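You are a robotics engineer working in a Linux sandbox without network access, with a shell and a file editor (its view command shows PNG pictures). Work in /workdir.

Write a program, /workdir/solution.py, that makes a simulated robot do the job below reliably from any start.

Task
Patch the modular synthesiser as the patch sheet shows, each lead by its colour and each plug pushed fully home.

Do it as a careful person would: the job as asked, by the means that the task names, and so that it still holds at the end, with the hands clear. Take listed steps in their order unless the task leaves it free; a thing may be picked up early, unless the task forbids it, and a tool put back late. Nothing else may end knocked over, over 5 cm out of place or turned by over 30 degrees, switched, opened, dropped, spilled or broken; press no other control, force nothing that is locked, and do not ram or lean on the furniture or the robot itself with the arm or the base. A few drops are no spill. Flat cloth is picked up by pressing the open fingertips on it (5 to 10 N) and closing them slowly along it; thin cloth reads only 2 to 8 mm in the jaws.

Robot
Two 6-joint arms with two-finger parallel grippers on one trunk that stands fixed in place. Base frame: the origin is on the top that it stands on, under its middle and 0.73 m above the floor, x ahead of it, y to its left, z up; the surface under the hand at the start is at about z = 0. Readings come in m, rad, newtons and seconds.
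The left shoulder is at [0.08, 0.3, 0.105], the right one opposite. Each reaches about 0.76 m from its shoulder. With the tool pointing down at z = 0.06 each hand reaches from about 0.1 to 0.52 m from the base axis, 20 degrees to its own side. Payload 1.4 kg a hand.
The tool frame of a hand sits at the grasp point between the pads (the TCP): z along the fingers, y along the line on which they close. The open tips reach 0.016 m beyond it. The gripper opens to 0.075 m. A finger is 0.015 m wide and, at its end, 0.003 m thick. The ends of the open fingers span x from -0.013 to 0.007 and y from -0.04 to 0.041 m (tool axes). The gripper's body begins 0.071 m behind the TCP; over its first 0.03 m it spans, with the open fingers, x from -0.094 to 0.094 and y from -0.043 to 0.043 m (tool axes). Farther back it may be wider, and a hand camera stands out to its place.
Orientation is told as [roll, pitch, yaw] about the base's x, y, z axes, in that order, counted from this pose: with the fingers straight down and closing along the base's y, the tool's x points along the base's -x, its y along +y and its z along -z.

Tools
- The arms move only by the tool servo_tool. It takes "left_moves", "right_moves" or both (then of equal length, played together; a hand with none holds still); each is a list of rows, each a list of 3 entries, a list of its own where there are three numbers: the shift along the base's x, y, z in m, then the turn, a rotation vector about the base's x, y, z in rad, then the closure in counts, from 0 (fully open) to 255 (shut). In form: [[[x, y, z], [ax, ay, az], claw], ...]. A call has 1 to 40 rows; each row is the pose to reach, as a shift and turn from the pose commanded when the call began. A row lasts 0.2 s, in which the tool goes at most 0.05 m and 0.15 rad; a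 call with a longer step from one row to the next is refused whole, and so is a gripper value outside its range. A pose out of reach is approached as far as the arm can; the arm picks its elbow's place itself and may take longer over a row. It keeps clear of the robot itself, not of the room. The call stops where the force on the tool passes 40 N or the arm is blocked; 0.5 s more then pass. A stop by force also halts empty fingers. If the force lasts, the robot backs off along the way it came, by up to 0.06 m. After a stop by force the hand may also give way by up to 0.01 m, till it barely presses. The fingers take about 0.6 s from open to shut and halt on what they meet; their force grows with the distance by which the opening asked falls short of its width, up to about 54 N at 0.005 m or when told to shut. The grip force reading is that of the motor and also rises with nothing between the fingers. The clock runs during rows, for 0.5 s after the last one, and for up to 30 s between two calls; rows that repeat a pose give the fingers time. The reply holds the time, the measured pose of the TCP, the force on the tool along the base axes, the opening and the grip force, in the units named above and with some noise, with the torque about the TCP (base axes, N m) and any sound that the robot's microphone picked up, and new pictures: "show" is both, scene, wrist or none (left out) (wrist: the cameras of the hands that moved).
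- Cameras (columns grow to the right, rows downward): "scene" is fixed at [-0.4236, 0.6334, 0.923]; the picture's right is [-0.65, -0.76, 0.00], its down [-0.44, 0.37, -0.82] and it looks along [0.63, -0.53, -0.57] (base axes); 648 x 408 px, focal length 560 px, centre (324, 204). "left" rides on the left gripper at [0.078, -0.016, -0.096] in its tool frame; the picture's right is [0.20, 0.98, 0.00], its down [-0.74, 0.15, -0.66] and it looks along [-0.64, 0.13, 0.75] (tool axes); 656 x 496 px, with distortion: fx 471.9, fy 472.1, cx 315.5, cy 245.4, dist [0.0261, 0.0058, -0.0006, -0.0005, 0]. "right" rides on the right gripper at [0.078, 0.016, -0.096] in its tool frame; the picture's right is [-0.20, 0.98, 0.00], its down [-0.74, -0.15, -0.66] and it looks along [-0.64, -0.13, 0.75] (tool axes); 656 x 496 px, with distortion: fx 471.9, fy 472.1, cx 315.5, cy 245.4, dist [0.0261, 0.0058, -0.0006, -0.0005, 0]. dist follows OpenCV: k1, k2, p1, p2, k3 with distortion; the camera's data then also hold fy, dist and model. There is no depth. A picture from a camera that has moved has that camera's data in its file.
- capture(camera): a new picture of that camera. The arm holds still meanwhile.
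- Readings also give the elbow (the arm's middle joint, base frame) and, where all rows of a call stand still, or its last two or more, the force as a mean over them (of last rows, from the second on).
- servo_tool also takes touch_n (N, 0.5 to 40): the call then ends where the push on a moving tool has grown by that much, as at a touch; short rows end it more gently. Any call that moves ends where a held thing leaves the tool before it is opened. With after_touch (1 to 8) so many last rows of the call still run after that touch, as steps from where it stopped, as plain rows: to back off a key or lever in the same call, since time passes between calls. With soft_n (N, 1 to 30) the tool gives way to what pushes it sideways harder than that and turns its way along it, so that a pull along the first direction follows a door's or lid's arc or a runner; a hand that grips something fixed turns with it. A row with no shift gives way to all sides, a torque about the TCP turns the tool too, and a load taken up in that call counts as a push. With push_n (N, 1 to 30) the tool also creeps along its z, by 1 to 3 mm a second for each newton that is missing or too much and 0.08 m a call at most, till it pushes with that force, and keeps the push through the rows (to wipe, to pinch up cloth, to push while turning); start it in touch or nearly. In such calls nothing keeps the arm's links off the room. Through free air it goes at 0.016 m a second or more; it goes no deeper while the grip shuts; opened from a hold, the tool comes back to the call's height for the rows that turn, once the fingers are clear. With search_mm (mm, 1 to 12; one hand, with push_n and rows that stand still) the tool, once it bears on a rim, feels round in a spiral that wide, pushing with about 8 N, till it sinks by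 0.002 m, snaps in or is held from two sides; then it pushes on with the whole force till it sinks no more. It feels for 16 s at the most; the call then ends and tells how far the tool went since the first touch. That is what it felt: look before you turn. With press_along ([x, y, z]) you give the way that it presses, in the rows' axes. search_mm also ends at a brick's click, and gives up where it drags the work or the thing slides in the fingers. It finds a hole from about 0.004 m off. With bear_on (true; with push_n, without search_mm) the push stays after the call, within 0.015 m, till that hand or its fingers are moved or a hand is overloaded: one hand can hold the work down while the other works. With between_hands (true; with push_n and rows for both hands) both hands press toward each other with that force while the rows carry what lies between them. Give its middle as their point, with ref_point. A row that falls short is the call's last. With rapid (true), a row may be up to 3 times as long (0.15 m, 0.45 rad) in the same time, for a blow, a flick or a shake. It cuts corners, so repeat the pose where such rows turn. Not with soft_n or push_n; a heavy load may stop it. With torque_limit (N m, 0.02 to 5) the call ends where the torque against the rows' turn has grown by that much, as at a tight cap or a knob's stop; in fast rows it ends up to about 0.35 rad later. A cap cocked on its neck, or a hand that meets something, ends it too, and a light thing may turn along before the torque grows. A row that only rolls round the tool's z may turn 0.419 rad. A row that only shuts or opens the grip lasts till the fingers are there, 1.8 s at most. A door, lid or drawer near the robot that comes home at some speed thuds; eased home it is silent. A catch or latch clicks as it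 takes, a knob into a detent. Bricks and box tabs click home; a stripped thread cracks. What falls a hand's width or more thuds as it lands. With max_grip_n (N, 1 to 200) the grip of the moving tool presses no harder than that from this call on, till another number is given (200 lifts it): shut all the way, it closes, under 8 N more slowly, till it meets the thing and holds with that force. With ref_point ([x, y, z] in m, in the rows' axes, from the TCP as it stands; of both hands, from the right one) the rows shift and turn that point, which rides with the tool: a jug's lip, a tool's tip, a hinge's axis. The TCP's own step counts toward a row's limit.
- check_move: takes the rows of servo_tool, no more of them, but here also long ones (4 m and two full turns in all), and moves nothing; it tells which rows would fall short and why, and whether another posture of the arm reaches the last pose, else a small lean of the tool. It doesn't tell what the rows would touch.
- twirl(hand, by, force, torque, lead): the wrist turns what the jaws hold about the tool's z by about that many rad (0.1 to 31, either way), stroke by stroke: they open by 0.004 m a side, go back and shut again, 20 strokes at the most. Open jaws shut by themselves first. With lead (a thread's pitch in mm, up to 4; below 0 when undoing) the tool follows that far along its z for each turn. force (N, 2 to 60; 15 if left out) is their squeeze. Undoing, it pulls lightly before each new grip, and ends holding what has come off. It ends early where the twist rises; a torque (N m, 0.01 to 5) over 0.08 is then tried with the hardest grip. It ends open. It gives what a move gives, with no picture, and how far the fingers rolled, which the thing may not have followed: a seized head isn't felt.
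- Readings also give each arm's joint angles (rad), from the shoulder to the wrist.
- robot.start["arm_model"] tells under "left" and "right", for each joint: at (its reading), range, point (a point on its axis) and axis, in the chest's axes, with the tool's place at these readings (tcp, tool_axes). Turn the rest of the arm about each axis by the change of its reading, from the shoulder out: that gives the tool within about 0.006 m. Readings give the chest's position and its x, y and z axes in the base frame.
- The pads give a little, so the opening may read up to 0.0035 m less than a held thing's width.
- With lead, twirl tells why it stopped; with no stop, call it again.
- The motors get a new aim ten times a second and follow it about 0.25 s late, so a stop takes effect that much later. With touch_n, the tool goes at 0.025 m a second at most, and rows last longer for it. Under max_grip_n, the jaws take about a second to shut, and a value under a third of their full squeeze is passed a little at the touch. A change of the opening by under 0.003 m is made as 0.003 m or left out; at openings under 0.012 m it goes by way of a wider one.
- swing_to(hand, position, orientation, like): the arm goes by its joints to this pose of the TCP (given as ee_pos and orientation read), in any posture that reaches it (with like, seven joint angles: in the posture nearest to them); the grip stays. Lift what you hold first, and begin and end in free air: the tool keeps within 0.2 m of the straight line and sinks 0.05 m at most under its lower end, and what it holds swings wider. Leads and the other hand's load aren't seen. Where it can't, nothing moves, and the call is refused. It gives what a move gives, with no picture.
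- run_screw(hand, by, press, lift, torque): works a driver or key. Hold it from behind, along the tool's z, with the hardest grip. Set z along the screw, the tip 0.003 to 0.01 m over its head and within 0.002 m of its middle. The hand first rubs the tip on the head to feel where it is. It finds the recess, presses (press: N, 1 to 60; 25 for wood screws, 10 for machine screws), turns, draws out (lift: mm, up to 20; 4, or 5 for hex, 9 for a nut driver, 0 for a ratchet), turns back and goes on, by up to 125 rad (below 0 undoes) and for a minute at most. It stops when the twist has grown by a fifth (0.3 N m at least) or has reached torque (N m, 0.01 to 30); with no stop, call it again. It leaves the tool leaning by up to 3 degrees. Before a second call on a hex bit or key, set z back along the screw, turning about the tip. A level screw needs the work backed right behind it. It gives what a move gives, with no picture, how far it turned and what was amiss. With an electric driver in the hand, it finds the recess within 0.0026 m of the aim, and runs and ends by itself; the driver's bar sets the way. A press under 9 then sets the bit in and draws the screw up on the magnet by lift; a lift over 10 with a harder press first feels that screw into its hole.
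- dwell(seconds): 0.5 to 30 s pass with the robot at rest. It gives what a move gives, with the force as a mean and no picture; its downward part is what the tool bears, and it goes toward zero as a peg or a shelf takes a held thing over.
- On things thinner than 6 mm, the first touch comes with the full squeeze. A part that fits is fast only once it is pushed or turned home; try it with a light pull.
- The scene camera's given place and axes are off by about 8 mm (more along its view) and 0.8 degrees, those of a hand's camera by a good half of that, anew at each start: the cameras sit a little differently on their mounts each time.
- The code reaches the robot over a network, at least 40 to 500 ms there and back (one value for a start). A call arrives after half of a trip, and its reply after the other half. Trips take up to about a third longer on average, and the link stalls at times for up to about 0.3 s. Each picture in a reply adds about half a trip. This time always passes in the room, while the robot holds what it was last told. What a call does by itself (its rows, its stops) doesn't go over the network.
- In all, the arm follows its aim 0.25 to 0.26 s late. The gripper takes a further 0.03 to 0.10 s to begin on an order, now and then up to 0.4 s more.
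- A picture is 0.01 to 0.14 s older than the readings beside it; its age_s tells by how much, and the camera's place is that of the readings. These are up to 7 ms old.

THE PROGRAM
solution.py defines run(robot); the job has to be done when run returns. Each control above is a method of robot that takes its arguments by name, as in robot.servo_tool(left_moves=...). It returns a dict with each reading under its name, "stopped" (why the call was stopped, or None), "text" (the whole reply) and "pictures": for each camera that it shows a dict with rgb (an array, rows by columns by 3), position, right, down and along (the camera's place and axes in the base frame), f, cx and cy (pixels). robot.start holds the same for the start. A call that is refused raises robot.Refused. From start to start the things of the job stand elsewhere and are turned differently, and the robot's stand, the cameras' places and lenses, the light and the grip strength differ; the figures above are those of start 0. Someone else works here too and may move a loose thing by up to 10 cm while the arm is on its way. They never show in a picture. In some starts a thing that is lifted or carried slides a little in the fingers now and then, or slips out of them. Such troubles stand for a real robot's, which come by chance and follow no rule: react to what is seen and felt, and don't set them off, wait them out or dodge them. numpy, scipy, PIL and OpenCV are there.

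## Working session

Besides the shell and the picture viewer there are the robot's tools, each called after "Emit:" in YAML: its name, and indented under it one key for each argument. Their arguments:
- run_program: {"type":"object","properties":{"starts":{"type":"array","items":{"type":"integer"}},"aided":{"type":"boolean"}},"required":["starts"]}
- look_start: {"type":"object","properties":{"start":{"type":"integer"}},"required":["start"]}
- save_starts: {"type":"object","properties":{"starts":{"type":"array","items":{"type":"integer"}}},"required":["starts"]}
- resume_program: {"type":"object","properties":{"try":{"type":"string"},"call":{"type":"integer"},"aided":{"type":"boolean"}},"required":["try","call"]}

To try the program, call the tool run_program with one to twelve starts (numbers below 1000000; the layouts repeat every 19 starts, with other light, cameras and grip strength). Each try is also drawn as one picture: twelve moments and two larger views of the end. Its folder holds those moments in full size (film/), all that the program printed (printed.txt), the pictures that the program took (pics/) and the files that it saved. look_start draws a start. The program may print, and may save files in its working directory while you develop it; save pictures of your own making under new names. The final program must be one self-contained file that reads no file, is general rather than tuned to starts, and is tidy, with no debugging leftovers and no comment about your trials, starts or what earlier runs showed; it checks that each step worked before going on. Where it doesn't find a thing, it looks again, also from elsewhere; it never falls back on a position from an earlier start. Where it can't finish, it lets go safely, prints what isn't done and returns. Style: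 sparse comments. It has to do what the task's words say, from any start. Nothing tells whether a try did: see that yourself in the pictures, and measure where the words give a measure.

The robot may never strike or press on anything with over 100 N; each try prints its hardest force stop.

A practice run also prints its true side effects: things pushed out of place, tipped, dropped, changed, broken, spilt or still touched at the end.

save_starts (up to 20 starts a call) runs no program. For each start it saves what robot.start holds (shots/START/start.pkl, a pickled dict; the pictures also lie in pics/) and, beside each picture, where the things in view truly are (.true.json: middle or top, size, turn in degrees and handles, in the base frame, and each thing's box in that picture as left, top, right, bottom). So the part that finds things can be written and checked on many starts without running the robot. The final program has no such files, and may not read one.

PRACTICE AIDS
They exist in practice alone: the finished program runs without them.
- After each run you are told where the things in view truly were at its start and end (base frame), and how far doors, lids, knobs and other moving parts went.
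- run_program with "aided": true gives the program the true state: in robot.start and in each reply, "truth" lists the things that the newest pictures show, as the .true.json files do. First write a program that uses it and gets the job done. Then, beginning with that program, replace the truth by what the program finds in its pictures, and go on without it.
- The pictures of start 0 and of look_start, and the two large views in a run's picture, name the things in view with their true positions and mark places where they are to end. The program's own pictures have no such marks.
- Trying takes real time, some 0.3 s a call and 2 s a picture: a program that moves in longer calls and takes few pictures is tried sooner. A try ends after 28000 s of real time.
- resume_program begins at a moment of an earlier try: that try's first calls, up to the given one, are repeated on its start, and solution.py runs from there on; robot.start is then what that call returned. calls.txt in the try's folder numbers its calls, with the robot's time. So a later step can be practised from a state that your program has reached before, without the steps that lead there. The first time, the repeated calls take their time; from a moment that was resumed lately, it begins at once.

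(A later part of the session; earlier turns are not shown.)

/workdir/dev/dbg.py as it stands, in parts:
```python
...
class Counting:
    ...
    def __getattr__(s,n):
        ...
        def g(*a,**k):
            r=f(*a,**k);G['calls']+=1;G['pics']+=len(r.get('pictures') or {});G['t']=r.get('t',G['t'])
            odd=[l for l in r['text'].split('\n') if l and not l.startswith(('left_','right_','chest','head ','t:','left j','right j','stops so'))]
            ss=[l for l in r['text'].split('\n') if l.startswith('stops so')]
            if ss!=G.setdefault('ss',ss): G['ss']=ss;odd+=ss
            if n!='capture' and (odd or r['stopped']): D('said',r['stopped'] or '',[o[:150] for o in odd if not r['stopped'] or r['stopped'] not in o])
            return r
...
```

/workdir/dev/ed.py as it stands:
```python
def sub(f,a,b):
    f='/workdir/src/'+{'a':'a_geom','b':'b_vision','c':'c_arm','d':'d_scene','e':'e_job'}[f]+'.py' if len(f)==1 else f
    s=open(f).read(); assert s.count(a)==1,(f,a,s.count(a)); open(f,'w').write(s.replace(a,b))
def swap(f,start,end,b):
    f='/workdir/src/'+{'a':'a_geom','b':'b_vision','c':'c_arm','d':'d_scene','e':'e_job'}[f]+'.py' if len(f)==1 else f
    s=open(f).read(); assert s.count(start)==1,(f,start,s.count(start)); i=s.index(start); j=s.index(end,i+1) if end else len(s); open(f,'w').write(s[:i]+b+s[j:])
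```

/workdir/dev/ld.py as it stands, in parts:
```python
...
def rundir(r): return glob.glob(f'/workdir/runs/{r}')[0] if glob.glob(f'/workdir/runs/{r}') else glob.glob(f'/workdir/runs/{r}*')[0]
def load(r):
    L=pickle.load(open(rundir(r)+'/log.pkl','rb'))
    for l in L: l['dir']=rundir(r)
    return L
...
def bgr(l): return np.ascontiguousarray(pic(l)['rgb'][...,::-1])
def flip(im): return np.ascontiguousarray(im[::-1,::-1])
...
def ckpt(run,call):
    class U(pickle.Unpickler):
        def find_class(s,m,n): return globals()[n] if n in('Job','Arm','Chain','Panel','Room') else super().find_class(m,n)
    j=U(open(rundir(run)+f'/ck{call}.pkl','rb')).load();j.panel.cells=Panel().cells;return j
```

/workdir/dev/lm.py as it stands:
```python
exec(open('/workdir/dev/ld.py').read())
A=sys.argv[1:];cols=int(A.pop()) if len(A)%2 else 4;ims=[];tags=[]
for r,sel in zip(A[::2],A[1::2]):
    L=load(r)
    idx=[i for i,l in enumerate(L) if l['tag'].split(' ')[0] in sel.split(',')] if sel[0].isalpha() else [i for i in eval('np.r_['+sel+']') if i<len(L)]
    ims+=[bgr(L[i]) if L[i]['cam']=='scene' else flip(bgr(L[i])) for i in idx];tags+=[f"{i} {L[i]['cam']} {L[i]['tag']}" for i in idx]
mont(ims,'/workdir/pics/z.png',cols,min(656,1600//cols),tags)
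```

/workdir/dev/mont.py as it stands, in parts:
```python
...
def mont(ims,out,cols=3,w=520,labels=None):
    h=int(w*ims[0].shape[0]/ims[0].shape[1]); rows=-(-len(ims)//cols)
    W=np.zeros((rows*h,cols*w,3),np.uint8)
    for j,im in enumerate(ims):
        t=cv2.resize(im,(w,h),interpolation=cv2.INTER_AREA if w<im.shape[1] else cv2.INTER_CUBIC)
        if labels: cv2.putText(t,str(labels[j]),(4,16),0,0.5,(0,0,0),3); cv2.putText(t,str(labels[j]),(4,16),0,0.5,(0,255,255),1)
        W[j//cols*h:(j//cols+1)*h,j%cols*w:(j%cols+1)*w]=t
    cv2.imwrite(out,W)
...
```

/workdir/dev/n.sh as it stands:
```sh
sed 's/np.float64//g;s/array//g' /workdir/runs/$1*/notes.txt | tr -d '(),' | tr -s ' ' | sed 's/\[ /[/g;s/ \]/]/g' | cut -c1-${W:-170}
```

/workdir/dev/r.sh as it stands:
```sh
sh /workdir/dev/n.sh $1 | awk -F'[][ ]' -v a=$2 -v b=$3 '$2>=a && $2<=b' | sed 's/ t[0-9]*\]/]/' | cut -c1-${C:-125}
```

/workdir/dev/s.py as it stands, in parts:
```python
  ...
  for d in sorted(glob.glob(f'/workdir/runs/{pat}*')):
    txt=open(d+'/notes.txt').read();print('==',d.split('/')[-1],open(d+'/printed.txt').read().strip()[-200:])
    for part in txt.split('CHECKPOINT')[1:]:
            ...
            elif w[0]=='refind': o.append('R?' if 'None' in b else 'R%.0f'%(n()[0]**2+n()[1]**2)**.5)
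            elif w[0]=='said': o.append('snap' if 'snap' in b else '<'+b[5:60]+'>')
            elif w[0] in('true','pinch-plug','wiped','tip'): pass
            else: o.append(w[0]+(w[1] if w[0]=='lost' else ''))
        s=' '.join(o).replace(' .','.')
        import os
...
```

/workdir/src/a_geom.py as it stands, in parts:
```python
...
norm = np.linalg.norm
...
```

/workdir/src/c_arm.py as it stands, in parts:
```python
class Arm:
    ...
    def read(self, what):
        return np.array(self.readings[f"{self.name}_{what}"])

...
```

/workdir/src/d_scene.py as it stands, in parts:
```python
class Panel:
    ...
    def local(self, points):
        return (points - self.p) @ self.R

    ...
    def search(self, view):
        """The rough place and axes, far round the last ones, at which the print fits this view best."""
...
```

```bash
cd /workdir; F=1 python3 dev/s.py 028 | cut -c1-260
```

```text
== 028_start21 ad.
Not done: 2 plug(s) of the purple lead.
Not done: 2 plug(s) of the green lead.
Not done: 1 plug(s) of the blue lead.
4 seated; 12 fails
gave up {13: 'orange', 12: 'orange', 8: 'blue', 7: 'yellow'}
116 blue p44 f H76/1 l g10.6 (-2,16,73° t76) W (-6,20,34° t32) I10az-19 < ['heard: pop']> lostTrue R18 < ['heard: thud']> (-5,19,33° t31) I10az0.... stir.. @0.4 v-4 P15 snap OK
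163 blue p60 f f f f f f f f f R1 FAIL
177 blue p67 f f f f f f f f f R1 FAIL
191 blue p74 f f f f f f f H120-none R1 FAIL
205 blue p81 unplug g10.6 pull < ['heard: pop']> pull (-1,14,36° t35) I8az-1... @0.9 v0 v0. @0.5 v0 v0.. @0.8 v0 v-0. @0.9 v0 v-0 lostFalse (-3,18,31° t28) I8az-21..... stir.. @0.4 v-2 v-2.... @1.4 v-4 P21 < ["left hand out of reach, approached as far as the a
326 blue p127 f f f f H32-none R2 FAIL
338 blue p133 f f f f f f f f f f f f f R1 FAIL
362 blue p145 f f f H120-none R0 FAIL
406 yellow p160 f f f f f f f f < ["right hand out of reach, approached as far as the ar> RESYNC TRAVEL f f R0 FAIL
421 yellow p167 f f f f f f f f f f R0 FAIL
437 yellow p175 f f f f f f f f RESYNC TRAVEL f RESYNC TRAVEL f f R1 FAIL
453 yellow p182 unplug g10.6 < ['heard: pop']> (1,16,41° t30) W (-0,16,14° t13) I7az-10... @0.6 v-4 P15 snap OK
483 yellow p190 f f f f f f f f f R1 FAIL
497 yellow p197 f f f f f f f f f f R0 FAIL
513 yellow p205 f f f f f f f f f f f f R0 FAIL
== 028_start22 low lead.
Not done: 1 plug(s) of the purple lead.
10 seated; 12 fails
gave up {13: 'orange', 12: 'orange', 6: 'green', 14: 'green', 0: 'red', 5: 'red', 10: 'blue', 8: 'blue', 7: 'yellow', 4: 'purple'}
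235 red p83 f H68/1 < ['the left forearm leant on something, up to 5 N']> l l l l g10.6 (4,15,66° t60) W (-3,21,30° t28) I5az-81... @0.7 v-4 P15 snap OK
353 yellow p119 f H60/0 <stopped in row 4 (right hand): the arm was blocked; the> RESYNC < ['the right forearm leant on something, up to 17 N']> <stopped in row 4 (right hand): the arm was blocked; the> RESYNC l < ['the right forearm leant on something, up to 
376 yellow p125 < ['hardest press of base, trunk or arm so far: 97 N', '> f < ['hardest press of base, trunk or arm so far: 97 N', '> RESYNC TRAVEL H68/1 < ['hardest press of base, trunk or arm so far: 97 N']> R1 FAIL
381 yellow p127 < ['hardest press of base, trunk or arm so far: 97 N', '> f < ['hardest press of base, trunk or arm so far: 97 N', '> H60/0 < ['hardest press of base, trunk or arm so far: 97 N', '> < ['hardest press of base, trunk or arm so far: 97 N']> < ['ha
419 yellow p139 < ['hardest press of base, trunk or arm so far: 97 N']> f < ['hardest press of base, trunk or arm so far: 97 N', '> H76/6 < ['hardest press of base, trunk or arm so far: 97 N', '> < ['hardest press of base, trunk or arm so far: 97 N']> < ['hard
433 yellow p143 < ['hardest press of base, trunk or arm so far: 97 N', '> f < ['hardest press of base, trunk or arm so far: 97 N', '> H60/5 < ['hardest press of base, trunk or arm so far: 97 N', '> H-60/18 < ['hardest press of base, trunk or arm so far: 97 N',
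448 yellow p148 < ['hardest press of base, trunk or arm so far: 97 N', '> f < ['hardest press of base, trunk or arm so far: 97 N', '> R1 FAIL
452 yellow p150 < ['hardest press of base, trunk or arm so far: 97 N', '> unplug < ['hardest press of base, trunk or arm so far: 97 N', '> < ['hardest press of base, trunk or arm so far: 97 N']> < ['hardest press of base, trunk or arm so far: 97 N']> g11.2 < [
505 yellow p168 < ['hardest press of base, trunk or arm so far: 97 N']> < ['hardest press of base, trunk or arm so far: 97 N']> f < ['hardest press of base, trunk or arm so far: 97 N', '> f < ['hardest press of base, trunk or arm so far: 97 N', '> f < ['hardes
518 purple p174 < ['hardest press of base, trunk or arm so far: 97 N', '> < ['hardest press of base, trunk or arm so far: 97 N']> f < ['hardest press of base, trunk or arm so far: 97 N', '> RESYNC TRAVEL H60/1 < ['hardest press of base, trunk or arm so far: 97
524 purple p176 < ['hardest press of base, trunk or arm so far: 97 N', '> f < ['hardest press of base, trunk or arm so far: 97 N', '> H60/1 < ['hardest press of base, trunk or arm so far: 97 N', '> < ['hardest press of base, trunk or arm so far: 97 N']> < ['ha
555 purple p186 < ['hardest press of base, trunk or arm so far: 97 N', '> f < ['hardest press of base, trunk or arm so far: 97 N', '> H60/0 < ['hardest press of base, trunk or arm so far: 97 N', '> < ['hardest press of base, trunk or arm so far: 97 N']> < ['ha
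586 purple p196 < ['hardest press of base, trunk or arm so far: 97 N', '> f < ['hardest press of base, trunk or arm so far: 97 N', '> H60/1 < ['hardest press of base, trunk or arm so far: 97 N', '> < ['hardest press of base, trunk or arm so far: 97 N']> < ['ha
627 purple p210 < ['hardest press of base, trunk or arm so far: 97 N']> f < ['hardest press of base, trunk or arm so far: 97 N', '> H46/1 < ['hardest press of base, trunk or arm so far: 97 N', '> < ['hardest press of base, trunk or arm so far: 97 N']> < ['hard
643 purple p215 < ['hardest press of base, trunk or arm so far: 97 N', '> f < ['hardest press of base, trunk or arm so far: 97 N', '> H60/1 < ['hardest press of base, trunk or arm so far: 97 N', '> H84/2 < ['hardest press of base, trunk or arm so far: 97 N', '
664 purple p222 < ['hardest press of base, trunk or arm so far: 97 N', '> f < ['hardest press of base, trunk or arm so far: 97 N', '> H60/1 < ['hardest press of base, trunk or arm so far: 97 N', '> H76/1 < ['hardest press of base, trunk or arm so far: 97 N', '
== 028_start25 ad couldn't be seen standing home.
11 seated; 12 fails
gave up {13: 'orange', 12: 'orange', 0: 'red', 5: 'red', 10: 'blue', 8: 'blue', 7: 'yellow', 3: 'yellow', 4: 'purple', 11: 'purple', 14: 'green'}
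347 blue p121 f f H76/3 H60/1 l l g10.6 (-4,13,60° t68) W (-12,20,73° t48) W <stopped in row 7 (right hand): the held thing left the > RESYNC (-17,2,65° s18) R1 FAIL
426 yellow p146 RESYNC TRAVEL f RESYNC TRAVEL f f R2 FAIL
432 yellow p149 f H84/5 l l g0.0 R2 FAIL
448 yellow p154 f H76/5 l g0.0 R0 FAIL
461 yellow p158 H-120/10 l? g2.3 < ["right hand out of reach, approached as far as the ar> RESYNC TRAVEL R? RESYNC TRAVEL R? R1 FAIL
554 purple p187 f RESYNC TRAVEL H60/1 R2 FAIL
599 purple p202 f H60/0 H76/1 l g10.6 (-4,20,60°) W (-6,21,36° t34) I11az-0......... <stopped in row 4 (left hand): the arm was blocked; the > RESYNC. < ['stops so far: 1']>. < ['stops so far: 1']>. < ['stops so far: 1']>. < ['stops so far: 1']>. < ['stops so 
732 green p258 < ['stops so far: 1']> unplug < ['stops so far: 1']> unplug < ['stops so far: 1']> unplug < ['stops so far: 1']> g9.6 pull < ['heard: pop']> pull laid R2 FAIL
751 green p262 < ['stops so far: 1']> f < ['stops so far: 1']> H32/0 < ['stops so far: 1']> H46/1 < ['stops so far: 1']> l < ['stops so far: 1']> g0.0 R0 FAIL
766 green p267 < ['stops so far: 1']> f < ['stops so far: 1']> H32/0 < ['stops so far: 1']> l < ['stops so far: 1']> l < ['stops so far: 1']> l < ['stops so far: 1']> l < ['stops so far: 1']> g0.0 R0 FAIL
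790 green p274 < ['stops so far: 1']> f < ['stops so far: 1']> H60/1 < ['stops so far: 1']> H32/1 < ['stops so far: 1']> l < ['stops so far: 1']> g0.0 R0 FAIL
805 green p279 < ['stops so far: 1']> unplug < ['stops so far: 1']> g10.6 pull < ['heard: pop']> pull (-0,14,36° t33) < ['stops so far: 1']> I14az-29 lostTrue < ['stops so far: 1']> R1 < ['stops so far: 1']> (-2,18,31° t28) I14az0 < ['stops so far: 1']>. < ['s
888 green p309 f < ['stops so far: 2, the hardest at 40 N']> f < ['stops so far: 2, the hardest at 40 N']> f < ['stops so far: 2, the hardest at 40 N']> f < ['stops so far: 2, the hardest at 40 N']> f < ['stops so far: 2, the hardest at 40 N']> f < ['stops so 
902 green p315 < ['stops so far: 2, the hardest at 40 N']> f f < ['stops so far: 2, the hardest at 40 N']> f < ['stops so far: 2, the hardest at 40 N']> f < ['stops so far: 2, the hardest at 40 N']> f f f < ['stops so far: 2, the hardest at 40 N']> f < ['stops
== 028_start28 12 seated; 1 fails
224 yellow p79 f f H32/0 l g0.0 R2 FAIL
392 red p134 f H60/0 l g10.9 (-0,14,59° t61) W (-6,19,36° t35) I5az-0........ @3.6 v-0.. @3.8 v-0..... @3.3 v-0..... @1.2 v-2 (-5,18,35° t35 s29) I5az-70... stir.. @0.5 v-3 v-8 P15 snap OK
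524 purple p184 f f f f H76/6 l g10.5 (6,17,84° s29) W (-2,25,28°) I11az-0...... @0.7 v-4 P15 snap OK inspect inspect inspect inspect inspect inspect inspect inspect inspect inspect
== 028_start30 f the purple lead couldn't be seen standing home.
10 seated; 12 fails
gave up {13: 'orange', 12: 'orange', 10: 'blue', 8: 'blue', 3: 'yellow', 6: 'green', 14: 'green', 0: 'red', 5: 'red', 4: 'purple'}
164 blue p61 f H32/0 l g0.0 R1 FAIL
330 green p115 f H-90/11 l g10.7 laid R3 FAIL
414 red p140 f f < ['the left forearm leant on something, up to 7 N']> H60/1 < ['the left forearm leant on something, up to 9 N']> < ['the left forearm leant on something, up to 6 N']> < ['the left forearm leant on something, up to 17 N']> l < ['the left forea
462 purple p155 f H60/1 H60/0 <stopped in row 3 (left hand): the arm was blocked (fore> RESYNC l < ['stops so far: 1']> g10.7 (-0,15,64°) <stopped in row 3 (left hand): the arm was blocked; the > RESYNC TRAVEL <stopped in row 4 (left hand): the arm was blocked
500 purple p167 f < ['stops so far: 3']> H32-none < ['stops so far: 3']> R1 FAIL
506 purple p169 < ['stops so far: 3']> f < ['stops so far: 3']> H-90/10 < ["left hand out of reach, approached as far as the arm> RESYNC TRAVEL H68/3 R1 FAIL
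513 purple p172 < ['stops so far: 3']> f < ['stops so far: 3']> H46/2 < ['stops so far: 3']> l < ['stops so far: 3']> l < ['stops so far: 3']> g0.0 R1 FAIL
529 purple p177 < ['stops so far: 3']> unplug < ['stops so far: 3']> g10.7 < ['heard: pop']> (-2,18,38°) < ['stops so far: 3']> I4az18. < ['stops so far: 3']>. < ['stops so far: 3']>. < ['stops so far: 3']>. < ['stops so far: 3']> @1.3 v-4 < ['stops so far: 3'
563 purple p186 f < ['stops so far: 3']> H76/3 < ['stops so far: 3']> l < ['stops so far: 3']> l < ['stops so far: 3']> <stopped in row 7 (left hand): the force on the tool pas> RESYNC l < ['stops so far: 4, the hardest at 43 N']> <stopped in row 7 (left hand)
588 purple p192 < ['stops so far: 6, the hardest at 49 N']> f < ['stops so far: 6, the hardest at 49 N']> H84/3 < ['stops so far: 6, the hardest at 49 N']> l? < ['stops so far: 6, the hardest at 49 N']> g10.1 (-0,19,83° s25) < ["left hand out of reach, approac
609 purple p200 < ['stops so far: 6, the hardest at 49 N']> f < ['stops so far: 6, the hardest at 49 N']> H84/3 < ['stops so far: 6, the hardest at 49 N']> l < ['stops so far: 6, the hardest at 49 N']> g10.6 (-4,19,83° s29) < ['stops so far: 6, the hardest at 
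804 purple p283 < ['stops so far: 6, the hardest at 49 N']> unplug < ['stops so far: 6, the hardest at 49 N']> g5.0 pull pull <stopped in row 3 (right hand): the force on the tool pa> RESYNC pull laid R0 FAIL
820 purple p285 < ['stops so far: 7, the hardest at 49 N']> unplug < ['stops so far: 7, the hardest at 49 N']> unplug < ['stops so far: 7, the hardest at 49 N']> unplug < ['stops so far: 7, the hardest at 49 N']> unplug < ['stops so far: 7, the hardest at 49 N
835 yellow p292 < ['stops so far: 7, the hardest at 49 N']> unplug < ['stops so far: 7, the hardest at 49 N']> g10.8 < ['heard: pop']> (-4,14,36° t28 s26) < ['stops so far: 7, the hardest at 49 N']> (-7,18,77° t30 s28) < ['stops so far: 7, the hardest at 49 N'
862 yellow p301 < ['heard: pop', 'stops so far: 7, the hardest at 49 N']> f f f f < ["right hand out of reach, approached as far as the ar> RESYNC TRAVEL f f < ['heard: pop']> f f f f R? < ['stops so far: 7, the hardest at 49 N']> R? R? < ['stops so far: 7, th
871 yellow p305 < ['stops so far: 7, the hardest at 49 N']> f < ['stops so far: 7, the hardest at 49 N']> f f < ['stops so far: 7, the hardest at 49 N']> f < ["right hand out of reach, approached as far as the ar> RESYNC TRAVEL f f f f f f R? R? R? < ['stops s
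== 028_start36 sure: a plug of the blue lead couldn't be seen standing home.
9 seated; 12 fails
gave up {13: 'orange', 12: 'orange', 8: 'blue', 6: 'green', 14: 'green', 0: 'red', 5: 'red', 4: 'purple', 11: 'purple'}
114 blue p43 f H60/1 l g10.8 (0,19,64° t60) W (-5,25,33° t30) I10az-29.... @0.5 v-2 v-2... @0.3 v-4 P28 (-4,23,32° t30) I10az-10.... stir.. @0.7 v-4 P15 snap OK
278 yellow p101 f H84/8 l l l g0.0 R6 FAIL
297 yellow p107 f H68/8 R0 FAIL
303 yellow p110 f H68/11 H-75/15 l g0.0 R0 FAIL
318 yellow p115 unplug g11.3 < ['heard: pop']> pull (10,27,70° t42 s28) < ['heard: pop']> W-nofind R92 W (-15,17,106° t29 s20) laid < ["right hand out of reach, approached as far as the ar> RESYNC R1 FAIL
345 yellow p122 f f <stopped in row 14 (right hand): the arm was blocked (ar> RESYNC TRAVEL H60/1 R0 FAIL
353 yellow p124 < ['stops so far: 1']> f < ["right hand out of reach, approached as far as the ar> RESYNC TRAVEL H68/1 R1 FAIL
358 green p126 < ['stops so far: 1']> f < ['stops so far: 1']> H60/0 < ['stops so far: 1']> l < ['stops so far: 1']> g10.8 (0,16,66° t62) < ['stops so far: 1']> W < ['stops so far: 1']> (-3,19,29° t28) I6az20 < ['stops so far: 1']>. < ['stops so far: 1']>. < [
394 green p138 f < ['stops so far: 1']> f < ['stops so far: 1']> H84/2 < ['stops so far: 1']> H46/0 < ['stops so far: 1']> H84/2 < ['stops so far: 1']> l? < ['stops so far: 1']> g9.9 (3,25,64° t70) < ['stops so far: 1']> W < ['stops so far: 1']> <stopped in ro
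420 green p147 < ['stops so far: 1']> f < ['stops so far: 1']> H68/2 < ['stops so far: 1']> H60/1 < ['stops so far: 1']> l < ['stops so far: 1']> g0.0 R0 FAIL
435 green p152 < ['stops so far: 1']> f < ['stops so far: 1']> H60/3 < ['stops so far: 1']> l < ['stops so far: 1']> l < ['stops so far: 1']> l < ['stops so far: 1']> g9.9 (1,23,61° t60) < ['stops so far: 1']> W < ['stops so far: 1']> (-0,23,36° t37) I14az-39 
580 red p210 f < ['stops so far: 4']> H68/1 < ['stops so far: 4']> l < ['stops so far: 4']> l < ['stops so far: 4']> g10.8 (-3,19,60° t66) < ['stops so far: 4']> W < ['stops so far: 4']> (-4,19,33° t33) I0az30 < ['stops so far: 4']>. < ['stops so far: 4']>. < 
644 red p234 f < ['stops so far: 4']> H60/0 < ['stops so far: 4']> l < ['stops so far: 4']> g10.8 (-2,16,60° t58) < ['stops so far: 4']> W < ['stops so far: 4']> (-4,16,35° t36) I5az-70 < ['stops so far: 4']>. < ['stops so far: 4']>. < ['stops so far: 4']>. < 
684 purple p247 f < ['stops so far: 4']> H60/0 < ['stops so far: 4']> l < ['stops so far: 4']> g10.6 (2,16,59°) < ['stops so far: 4']> W < ['stops so far: 4']> (-2,20,27°) I4az30 < ['stops so far: 4']>. < ['stops so far: 4']>. < ['stops so far: 4']>. < ['stops
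717 purple p257 f < ['stops so far: 4']> H32/0 < ['stops so far: 4']> l < ['stops so far: 4']> l < ['stops so far: 4']> l < ['stops so far: 4']> l < ['stops so far: 4']> g0.0 R1 FAIL
741 purple p263 < ['stops so far: 4']> f < ['stops so far: 4']> H32/0 < ['stops so far: 4']> l < ['stops so far: 4']> l? < ['stops so far: 4']> g10.8 (-2,11,61° t63) < ['stops so far: 4']> W < ['stops so far: 4']> (-6,12,38° t38) I11az0 < ['stops so far: 4']>.
927 blue p341 < ['stops so far: 5']> unplug < ['stops so far: 5']> g1.8 R3 FAIL
936 yellow p343 < ['stops so far: 5']> f < ["right hand out of reach, approached as far as the ar> RESYNC TRAVEL H60/1 R2 FAIL
941 yellow p345 < ['stops so far: 5']> < ['stops so far: 5']> H68/1 < ["right hand out of reach, approached as far as the ar> RESYNC l? g0.0 R1 FAIL < ['stops so far: 5']>
```

```bash
cd /workdir; python3 - <<'E'
import re,glob
exec(open('/workdir/dev/ed.py').read())
f='/workdir/dev/dbg.py'
sub(f,"'right j','stops so'))]","'right j','stops so','hardest press'))]")
sub(f,"if l.startswith('stops so')]","if l.startswith('hardest press')]")
sub(f,"if ss!=G.setdefault('ss',ss)","if ss and ss!=G.get('ss')")
for f in glob.glob('runs/028*/notes.txt'):
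    out=[];last=set()
    for l in open(f):
        if '] said' in l:
            for m in re.findall(r"'(?:stops so far|hardest press)[^']*'",l):
                if m in last or 'stops so' in m: l=l.replace(m+', ','').replace(m,'')
                last.add(m)
            if re.search(r'said\s+\[\s*\]',l): continue
        out.append(l)
    open(f,'w').write(''.join(out))
sub('/workdir/dev/s.py',"o.append('snap' if 'snap' in b else '<'+b[5:60]+'>')","o.append('snap' if 'snap' in b else '<'+' '.join(re.findall(r'pop|thud|leant|\\d+ N|blocked|out of reach|left the tool|force on|click|crack',b) or [b[5:50]])+'>')")
sub('/workdir/dev/s.py',"open(d+'/printed.txt').read().strip()[-200:]","*[l.strip() for l in open(d+'/printed.txt') if 'seated;' in l or 'Error' in l or 'broke' in l]")
sub('/workdir/dev/s.py',"s=' '.join(o).replace(' .','.')","s=re.sub(r'( f){4,}',lambda m:f' f{len(m[0])//2}',' '.join(o).replace(' .','.').replace('out of reach','oor').replace('RESYNC','RS').replace(' inspect',' i'))")
E
C=200 sh dev/r.sh 028_start22 119 126; python3 dev/lm.py 028_start22 118:122 4
```

```text
[119 c355] find yellow [543.6 -200.5 5.8] True [[583.6 -213.4 5.8] 68.4 0.0 [545.7 -201.5 6.9] 69.1 0.0] []
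[120 c357] hover x cost 0.4 60 [0.5 -0. -0.87] [333.5 -239. -46.2] [2.3 1.8 0.] 73.4 0.0
[120 c357] true [0.554 -0.182 0.006] 165 90 [0.0 0.012]
[120 c357] true [0.593 -0.193 0.006] 166 90 [0.0 0.012]
[120 c358] said stopped in row 4 right hand: the arm was blocked; the commanded pose is now the measured one ['the right forearm leant on something up to 13 N']
[120 c358] RESYNC [0.7 4.9 -3.3 1.6 -0.2 -2.7] [-1. -0.2 -0.8]
[120 c359] said ['the right forearm leant on something up to 17 N']
[120 c360] said stopped in row 4 right hand: the arm was blocked; the commanded pose is now the measured one ['the right forearm leant on something up to 19 N']
[120 c360] RESYNC [1.3 3.7 2.2 -7.8 0.4 1.6] [1.2 0.1 0.]
[121 c361] low [1.2 5.4 19.1] -16.0 0.0 [1.2 0.1 0.]
[121 c361] true [0.593 -0.193 0.006] 166 90 [0.0 0.012]
[121 c362] said ['the right forearm leant on something up to 7 N']
[121 c363] said ['the right forearm leant on something up to 24 N']
[122 c364] low [2.5 9.9 18.6] -14.9 0.0 [-17. -1.7 5.3]
[122 c364] true [0.593 -0.193 0.006] 166 90 [0.0 0.012]
[122 c365] said ['the right forearm leant on something up to 24 N']
[122 c366] said stopped in row 9 right hand: the arm was blocked forearm on something outside; the commanded pose is now the measured one ['the right forearm leant o
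[122 c366] RESYNC [1.2 7.3 -5.3 -12.1 0.6 1.4] [3.6 -1. 0.4]
[123 c367] low [1.3 25.3 25.9] -21.8 0.0 [3.6 -1. 0.4]
[123 c368] said stopped in row 7 right hand: the arm was blocked forearm on something outside; the commanded pose is now the measured one ['the right forearm leant o
[123 c368] RESYNC [0.1 3.4 -6.7 -17. -0.6 2.5] [9. -1.5 0.9]
[123 c369] said stopped in row 4 right hand: the arm was blocked forearm on something outside; the commanded pose is now the measured one ['the right forearm leant o
[123 c369] RESYNC [1.2 21.8 -30.1 -7.7 1.4 1.7] [-0.1 -0.8 -1.6]
[124 c370] low [1. 49.2 34.7] -29.6 0.0 [-0.1 -0.8 -1.6]
[124 c371] said ['the right forearm leant on something up to 20 N']
[124 c371] gripped p=[532.5 -218.5 46.5] z=[-0.15 0.49 -0.86] F=[1. 0. -0.8] open=0.0 gf=44.9
[124 c373] said stopped in row 3 right hand: the arm was blocked forearm on something outside; the commanded pose is now the measured one ['the right forearm leant o
[124 c373] RESYNC [-0.2 -8. -7.2 -6.3 -2.6 4.6] [3.8 0.4 0.9]
[124 c374] said stopped in row 5 right hand: the arm was blocked forearm on something outside; the commanded pose is now the measured one ['the right forearm leant o
[124 c374] RESYNC [74.4 -53. 36.6 -14.3 44.8 -59.8] [5. 0.1 0.3]
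[124 c374] TRAVEL FAILED 0.002415 0.002329
[124 c374] refind None
[124 c375] said ['the right forearm leant on something up to 9 N']
[125 c376] refind [0.9 1.5 0.2]
[125 c376] FAIL real 1134 cpu 75.15
[125 c376] CHECKPOINT 376 yellow
[126 c378] find yellow [581.6 -206.2 5.8] True [[583.3 -214.9 8.9] 69.1 0.0 [546.3 -203.4 9.9] 70.6 0.0] []
[126 c379] RESYNC [-0.5 0.4 -4.8 -7. 1.2 1.8] [7.9 0.2 0.3]
[126 c379] TRAVEL FAILED 0.01225 0.007
[126 c379] hover x cost 0.9608 68 [0.37 0.17 -0.91] False
[126 c379] true [0.554 -0.182 0.006] 165 90 [0.0 0.012]
[126 c379] true [0.593 -0.193 0.006] 166 90 [0.0 0.012]
```

View /workdir/pics/z.png

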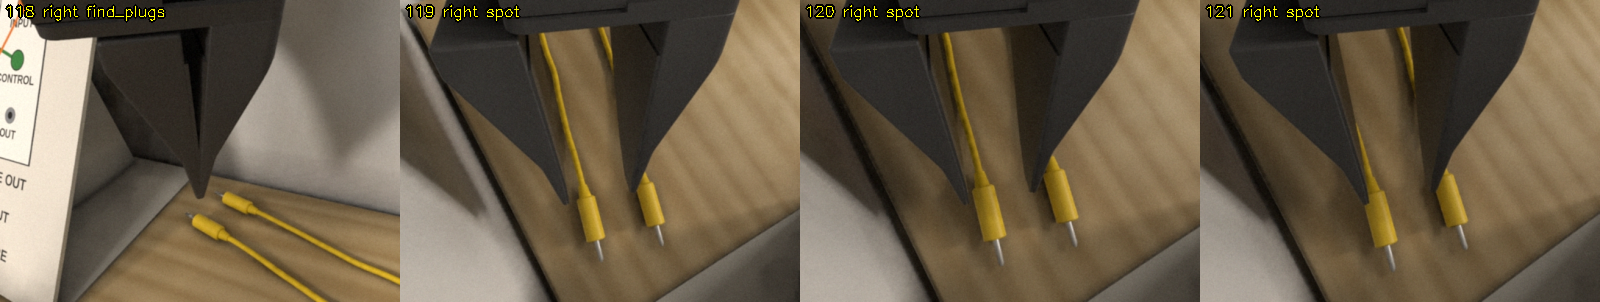

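```bash
cd /workdir; F=1 python3 dev/s.py 028_start22 028_start21 | cut -c1-330 | grep -v "^\(353\|376\|1[67][37]\|191\|4[0238][1367] yellow p1[6-9]\|497\|513\)"
```

```text
== 028_start22 10 seated; 12 fails
235 red p83 f H68/1 <leant 5 N> l l l l g10.6 (4,15,66° t60) W (-3,21,30° t28) I5az-81... @0.7 v-4 P15 snap OK
419 yellow p140 f H76/6 l g0.0 <oor> RS RS TRAVEL R? R2 FAIL
433 yellow p144 f H60/5 H-60/18 l g0.0 R1 FAIL
448 yellow p149 f R1 FAIL
452 yellow p151 unplug g11.2 <pop> pull (-0,20,31° t34) <pop> I7az-11 RS TRAVEL (0,19,31° t30) I7az60 lostTrue R46 (-1,22,32° t32) I7az30.... stir.. @0.4 v-3 v-3... @0.7 v-4 P21 snap OK
505 yellow p169 f5 R1 FAIL
518 purple p175 f RS TRAVEL H60/1 R1 FAIL
524 purple p177 f H60/1 l g10.6 (2,17,72° s29) W (-0,18,28° s24) (-2,21,28° s24) (-2,21,27° s24) (-2,19,29° s25) laid R1 FAIL
555 purple p187 f H60/0 l g10.6 (-0,13,56°) W (-4,14,32° s24) (-5,15,34° s24) (-5,16,33° s26) (-3,14,29° s26) laid R1 FAIL
627 purple p211 f H46/1 l l g0.0 R1 FAIL
643 purple p216 f H60/1 H84/2 l l l? g0.0 R1 FAIL
664 purple p223 f H60/1 H76/1 l l g9.2 laid R0 FAIL
== 028_start21 4 seated; 12 fails
116 blue p44 f H76/1 l g10.6 (-2,16,73° t76) W (-6,20,34° t32) I10az-19 <pop> lostTrue R18 <thud> (-5,19,33° t31) I10az0.... stir.. @0.4 v-4 P15 snap OK
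205 blue p81 unplug g10.6 pull <pop> pull (-1,14,36° t35) I8az-1... @0.9 v0 v0. @0.5 v0 v0.. @0.8 v0 v-0. @0.9 v0 v-0 lostFalse (-3,18,31° t28) I8az-21..... stir.. @0.4 v-2 v-2.... @1.4 v-4 P21 <oor> RS P26 <oor> RS P28 (-2,18,31° t28) I8az-41..... stir. @1.9 v-2 v-2.. @0.8 v-4 P15 snap OK
326 blue p127 f4 H32-none R2 FAIL
338 blue p133 f13 R1 FAIL
362 blue p145 f f f H120-none R0 FAIL
453 yellow p182 unplug g10.6 <pop> (1,16,41° t30) W (-0,16,14° t13) I7az-10... @0.6 v-4 P15 snap OK
```

```bash
cd /workdir; python3 dev/lm.py 028_start21 49,50,51,59,63,130,147,163 4; F=1 python3 dev/s.py 028_start36 028_start30 028_start25 | cut -c1-300
```

```text
== 028_start36 9 seated; 12 fails
114 blue p43 f H60/1 l g10.8 (0,19,64° t60) W (-5,25,33° t30) I10az-29.... @0.5 v-2 v-2... @0.3 v-4 P28 (-4,23,32° t30) I10az-10.... stir.. @0.7 v-4 P15 snap OK
278 yellow p101 f H84/8 l l l g0.0 R6 FAIL
297 yellow p107 f H68/8 R0 FAIL
303 yellow p110 f H68/11 H-75/15 l g0.0 R0 FAIL
318 yellow p115 unplug g11.3 <pop> pull (10,27,70° t42 s28) <pop> W-nofind R92 W (-15,17,106° t29 s20) laid <oor> RS R1 FAIL
345 yellow p122 f f <blocked oor> RS TRAVEL H60/1 R0 FAIL
353 yellow p125 f <oor> RS TRAVEL H68/1 R1 FAIL
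394 green p138 f f H84/2 H46/0 H84/2 l? g9.9 (3,25,64° t70) W <left the tool> RS (-17,3,41° s18) R2 FAIL
420 green p148 f H68/2 H60/1 l g0.0 R0 FAIL
435 green p153 f H60/3 l l l g9.9 (1,23,61° t60) W (-0,23,36° t37) I14az-39..... @0.8 v-2 v-6 P21 <blocked> RS P26 <blocked> RS P28 pull (1,22,40° t41) I14az-20.... stir............. @2.4 v-3..... @1.7 v-0 (-1,26,52° t52) W (-1,24,35° t34) I14az-60.... stir.... @1.7 v1... @0.5 v-4 P15 snap RS P21 OK
717 purple p257 f H32/0 l l l l g0.0 R1 FAIL
741 purple p264 f H32/0 l l? g10.8 (-2,11,61° t63) W (-6,12,38° t38) I11az0...... @3.4 v1.. @3.0 v0. @2.8 v0. @2.6 v0 lostFalse (-6,12,38° t38) I11az-50.... stir.. @0.8 v-3..... @4.3 v3.... @1.1 v-3.... @4.3 v3 lostFalse pull (-5,11,38° t38) I11az-70..... stir........ @3.1 v1.. @0.6 v-3 v-9 P15 snap
927 blue p342 unplug g1.8 R3 FAIL
936 yellow p344 f <oor> RS TRAVEL H60/1 R2 FAIL
941 yellow p346 H68/1 <oor> RS l? g0.0 R1 FAIL
== 028_start30 10 seated; 12 fails
164 blue p61 f H32/0 l g0.0 R1 FAIL
330 green p115 f H-90/11 l g10.7 laid R3 FAIL
414 red p140 f f <leant 7 N> H60/1 <leant 9 N> <leant 6 N> <leant 17 N> l <leant 17 N> <leant 18 N> l <leant 17 N> <leant 14 N> l <leant 14 N> <leant 14 N> l <leant 13 N> <leant 11 N> <leant 8 N> g10.7 <leant 8 N> (-0,16,60° t64) W (-5,21,36° t34) I5az-1... @1.1 v-2 v-8 P21 snap OK
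462 purple p155 f H60/1 H60/0 <blocked leant 27 N> RS l g10.7 (-0,15,64°) <blocked leant 11 N> RS TRAVEL <blocked leant 12 N> RS TRAVEL W-nofind <leant 7 N> R1 W (-5,20,33°) I4az20... @1.7 v-5 P15 snap OK
500 purple p167 f H32-none R1 FAIL
506 purple p170 f H-90/10 <oor> RS TRAVEL H68/3 R1 FAIL
513 purple p173 f H46/2 l l g0.0 R1 FAIL
529 purple p178 unplug g10.7 <pop> (-2,18,38°) I4az18.... @1.3 v-4 P28 pull pull pull pull OK
563 purple p186 f H76/3 l l <force on 43 N> RS l <force on 49 N> RS l <force on 44 N> RS g11.5 R9 FAIL
588 purple p193 f H84/3 l? g10.1 (-0,19,83° s25) <oor> RS TRAVEL (-1,20,81° s28) W <left the tool> RS (-18,16,100° s20) R2 FAIL
609 purple p201 f H84/3 l g10.6 (-4,19,83° s29) W (-5,19,42° s28) I11az-1....... @2.1 v0 v-0..... @1.3 v0 v0... @0.9 v0 v-0... (-4,17,37° s29) I11az-50...... stir.... @0.5 v-2.... @2.8 v2..... @1.4 v1 v1. (-4,17,37° s29) I11az-70..... stir... @1.4 v1 v1... @1.2 v-3 v-8 P21 snap OK i i i i i i i i i 
804 purple p284 unplug g5.0 pull pull <force on 40 N pop> RS pull laid R0 FAIL
820 purple p286 unplug unplug unplug unplug unplug unplug R127 FAIL
835 yellow p293 unplug g10.8 <pop> (-4,14,36° t28 s26) (-7,18,77° t30 s28) W-nofind R121 W-nofind R? R1 W-nofind R? R1 laid R? R? R? R? R? FAIL
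862 yellow p301 <pop> f4 <oor> RS TRAVEL f f <pop> f4 R? R? R? R? R? FAIL
871 yellow p306 f4 <oor> RS TRAVEL f6 R? R? R? R? R? FAIL
== 028_start25 11 seated; 12 fails
347 blue p121 f f H76/3 H60/1 l l g10.6 (-4,13,60° t68) W (-12,20,73° t48) W <left the tool> RS (-17,2,65° s18) R1 FAIL
426 yellow p146 RS TRAVEL f RS TRAVEL f f R2 FAIL
432 yellow p149 f H84/5 l l g0.0 R2 FAIL
448 yellow p154 f H76/5 l g0.0 R0 FAIL
461 yellow p158 H-120/10 l? g2.3 <oor> RS TRAVEL R? RS TRAVEL R? R1 FAIL
554 purple p187 f RS TRAVEL H60/1 R2 FAIL
599 purple p202 f H60/0 H76/1 l g10.6 (-4,20,60°) W (-6,21,36° t34) I11az-0......... <blocked> RS..... lostTrue pull R18 (-4,18,36° t34 s28) I11az-50...... stir..... @0.6 v1 v1...... @1.0 v-3 v-9 P15 snap OK i i i i i i i i i i i i
732 green p259 unplug unplug unplug g9.6 pull <pop> pull laid R2 FAIL
751 green p263 f H32/0 H46/1 l g0.0 R0 FAIL
766 green p268 f H32/0 l l l l g0.0 R0 FAIL
790 green p275 f H60/1 H32/1 l g0.0 R0 FAIL
805 green p280 unplug g10.6 pull <pop> pull (-0,14,36° t33) I14az-29 lostTrue R1 (-2,18,31° t28) I14az0..... stir.. @0.1 v-3 v-8 P28 (-2,18,31° t28) I14az20...... stir.. @1.0 v-2 v-2.. @0.5 v-4 P26 snap RS P28 OK
888 green p309 f6 R1 FAIL
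902 green p316 f11 R1 FAIL
```

View /workdir/pics/z.png

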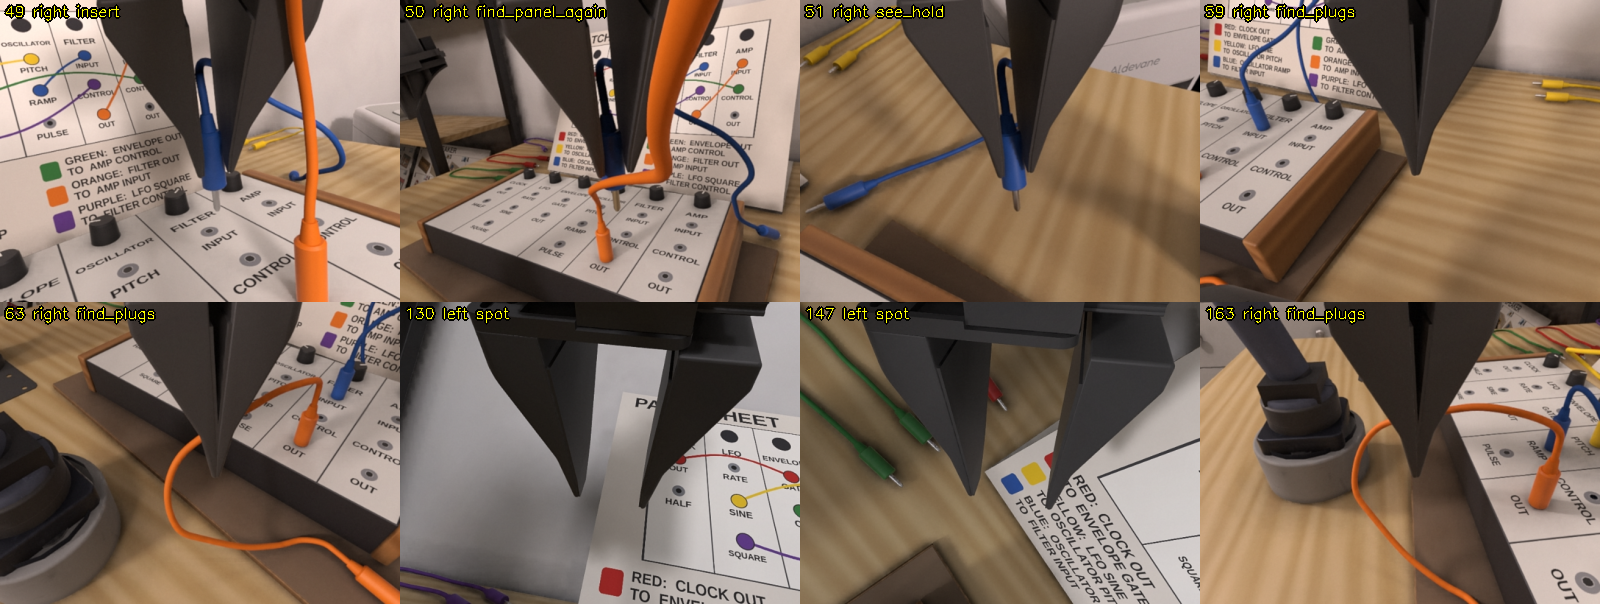

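```bash
cd /workdir; python3 - <<'E'
exec(open('/workdir/dev/ld.py').read())
L=load('028_start21');ims=[flip(bgr(L[i])) for i in(47,48)]
for r in('028_start28','028_start22'):
    F=sorted(glob.glob(f'runs/{r}/film/*'));print(len(F),cv2.imread(F[0]).shape)
L=load('028_start28');k=[i for i,l in enumerate(L) if l['tag']=='inspect'];ims+=[flip(bgr(L[i])) for i in k[:4]]
L=load('028_start25');k=[i for i,l in enumerate(L) if l['tag']=='inspect'];ims+=[flip(bgr(L[i])) for i in k[1:4:2]]
mont(ims,'pics/z.png',4,400,['']*8)
E
grep -h inspect runs/028_start28/notes.txt | cut -c1-70 | head -5;  grep -h inspect runs/028_start25/notes.txt | cut -c1-70 | sed -n '4p;12p'
```

```text
12 (400, 640, 3)
12 (400, 640, 3)
[200 c570 t889] inspect True {4, 7, 10, 11, 13, 14}
[201 c572 t891] inspect True {4, 7, 10, 11, 13}
[202 c575 t898] inspect True {4, 7, 10, 11, 13}
[203 c577 t900] inspect True {10, 13}
[204 c580 t908] inspect True {10}
[250 c714 t1278] inspect True {14}
[258 c732 t1314] inspect True {14}
```

View /workdir/pics/z.png

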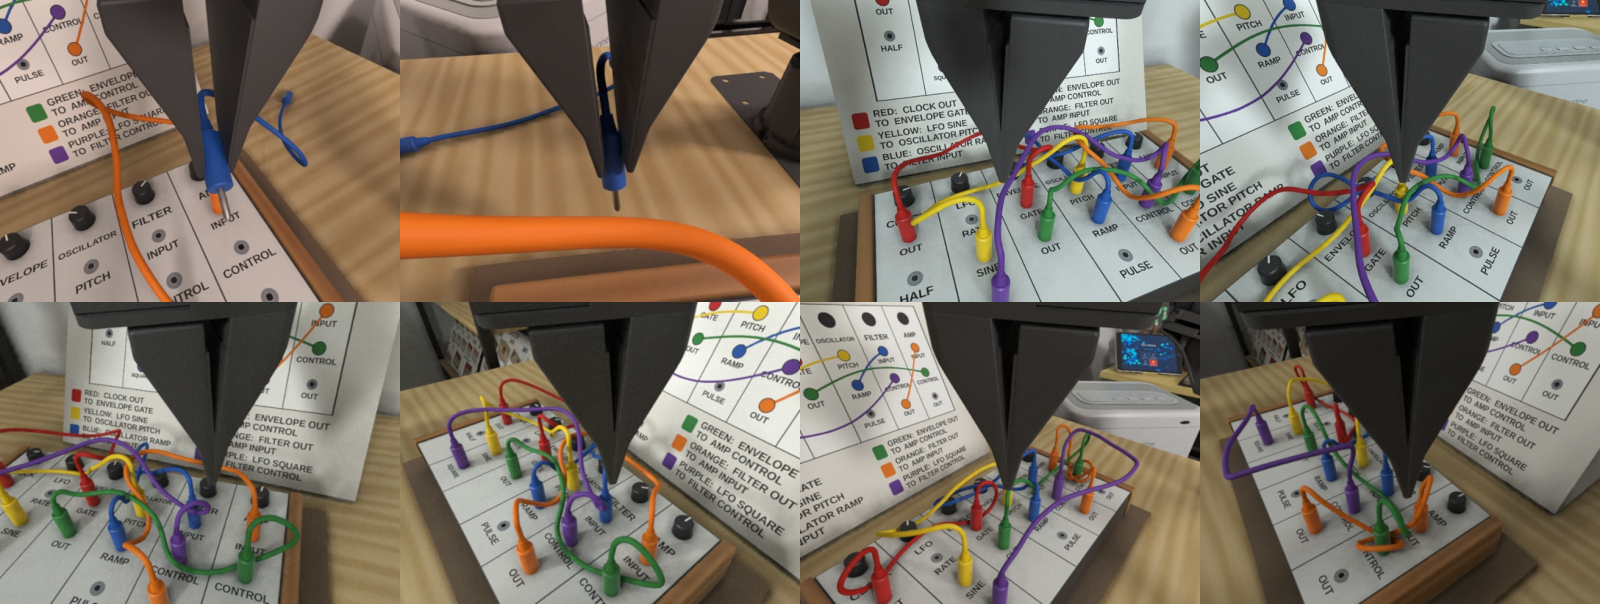

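```bash
cd /workdir; cat > dev/t45.py <<'E'
exec(open('/workdir/dev/ld.py').read())
for r in sorted(glob.glob(f'/workdir/runs/{sys.argv[1]}*')):
    r=r.split('/')[-1];L=load(r);cks=sorted(int(re.findall(r'ck(\d+)',f)[0]) for f in glob.glob(rundir(r)+'/ck*'));n=0;out=[]
    for c in cks:
        j=ckpt(r,c);S=j.room.seated
        if len(S)>n:
            jack,col=list(S.items())[-1];T=[t for l in L if c<l['call']<c+25 for t in l.get('truth') or []]
            if list(S.values()).count(col)==2:
                t=[t for t in T if t['name']==col+' patch lead'][:1];out+=[f"{col[0]}^{t['foot_top_z'][1]*1e3:.0f}" for t in t]
            else:
                t=[t for t in T if t['name']==col+' patch plug' and norm(t['centre']-j.panel.jack(jack))>0.025][:1];out+=[f"{col[0]}{jack}:"+(','.join(f'{x*1e3:.0f}' for x in [*j.panel.local(np.array(t[0]['centre']))[:2],t[0]['centre'][2]]) if t else '?')]
        n=len(S)
    print(r[4:],*out)
E
python3 dev/t45.py 028; python3 - <<'E'
exec(open('/workdir/dev/ld.py').read())
L=load('028_start22');N={}
for l in L:
    for t in l.get('truth') or []: N.setdefault(t['name'],t)
print([k for k in N]);print(N['orange patch lead'])
E
```

```text
['red patch lead', 'red patch plug', 'yellow patch lead', 'yellow patch plug', 'blue patch lead', 'blue patch plug', 'green patch lead', 'green patch plug', 'orange patch lead', 'orange patch plug', 'purple patch lead', 'purple patch plug']
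{'name': 'orange patch lead', 'centre': [0.377, -0.319, 0.003], 'corners': [[0.388, -0.384, 0.002], [0.408, -0.245, 0.006], [0.367, -0.24, 0.006], [0.355, -0.38, 0.002]], 'top_z': 0.006}Traceback (most recent call last):
  File "/workdir/dev/t45.py", line 9, in <module>
    t=[t for t in T if t['name']==col+' patch lead'][:1];out+=[f"{col[0]}^{t['foot_top_z'][1]*1e3:.0f}" for t in t]
                                                                           ~^^^^^^^^^^^^^^
KeyError: 'foot_top_z'
```

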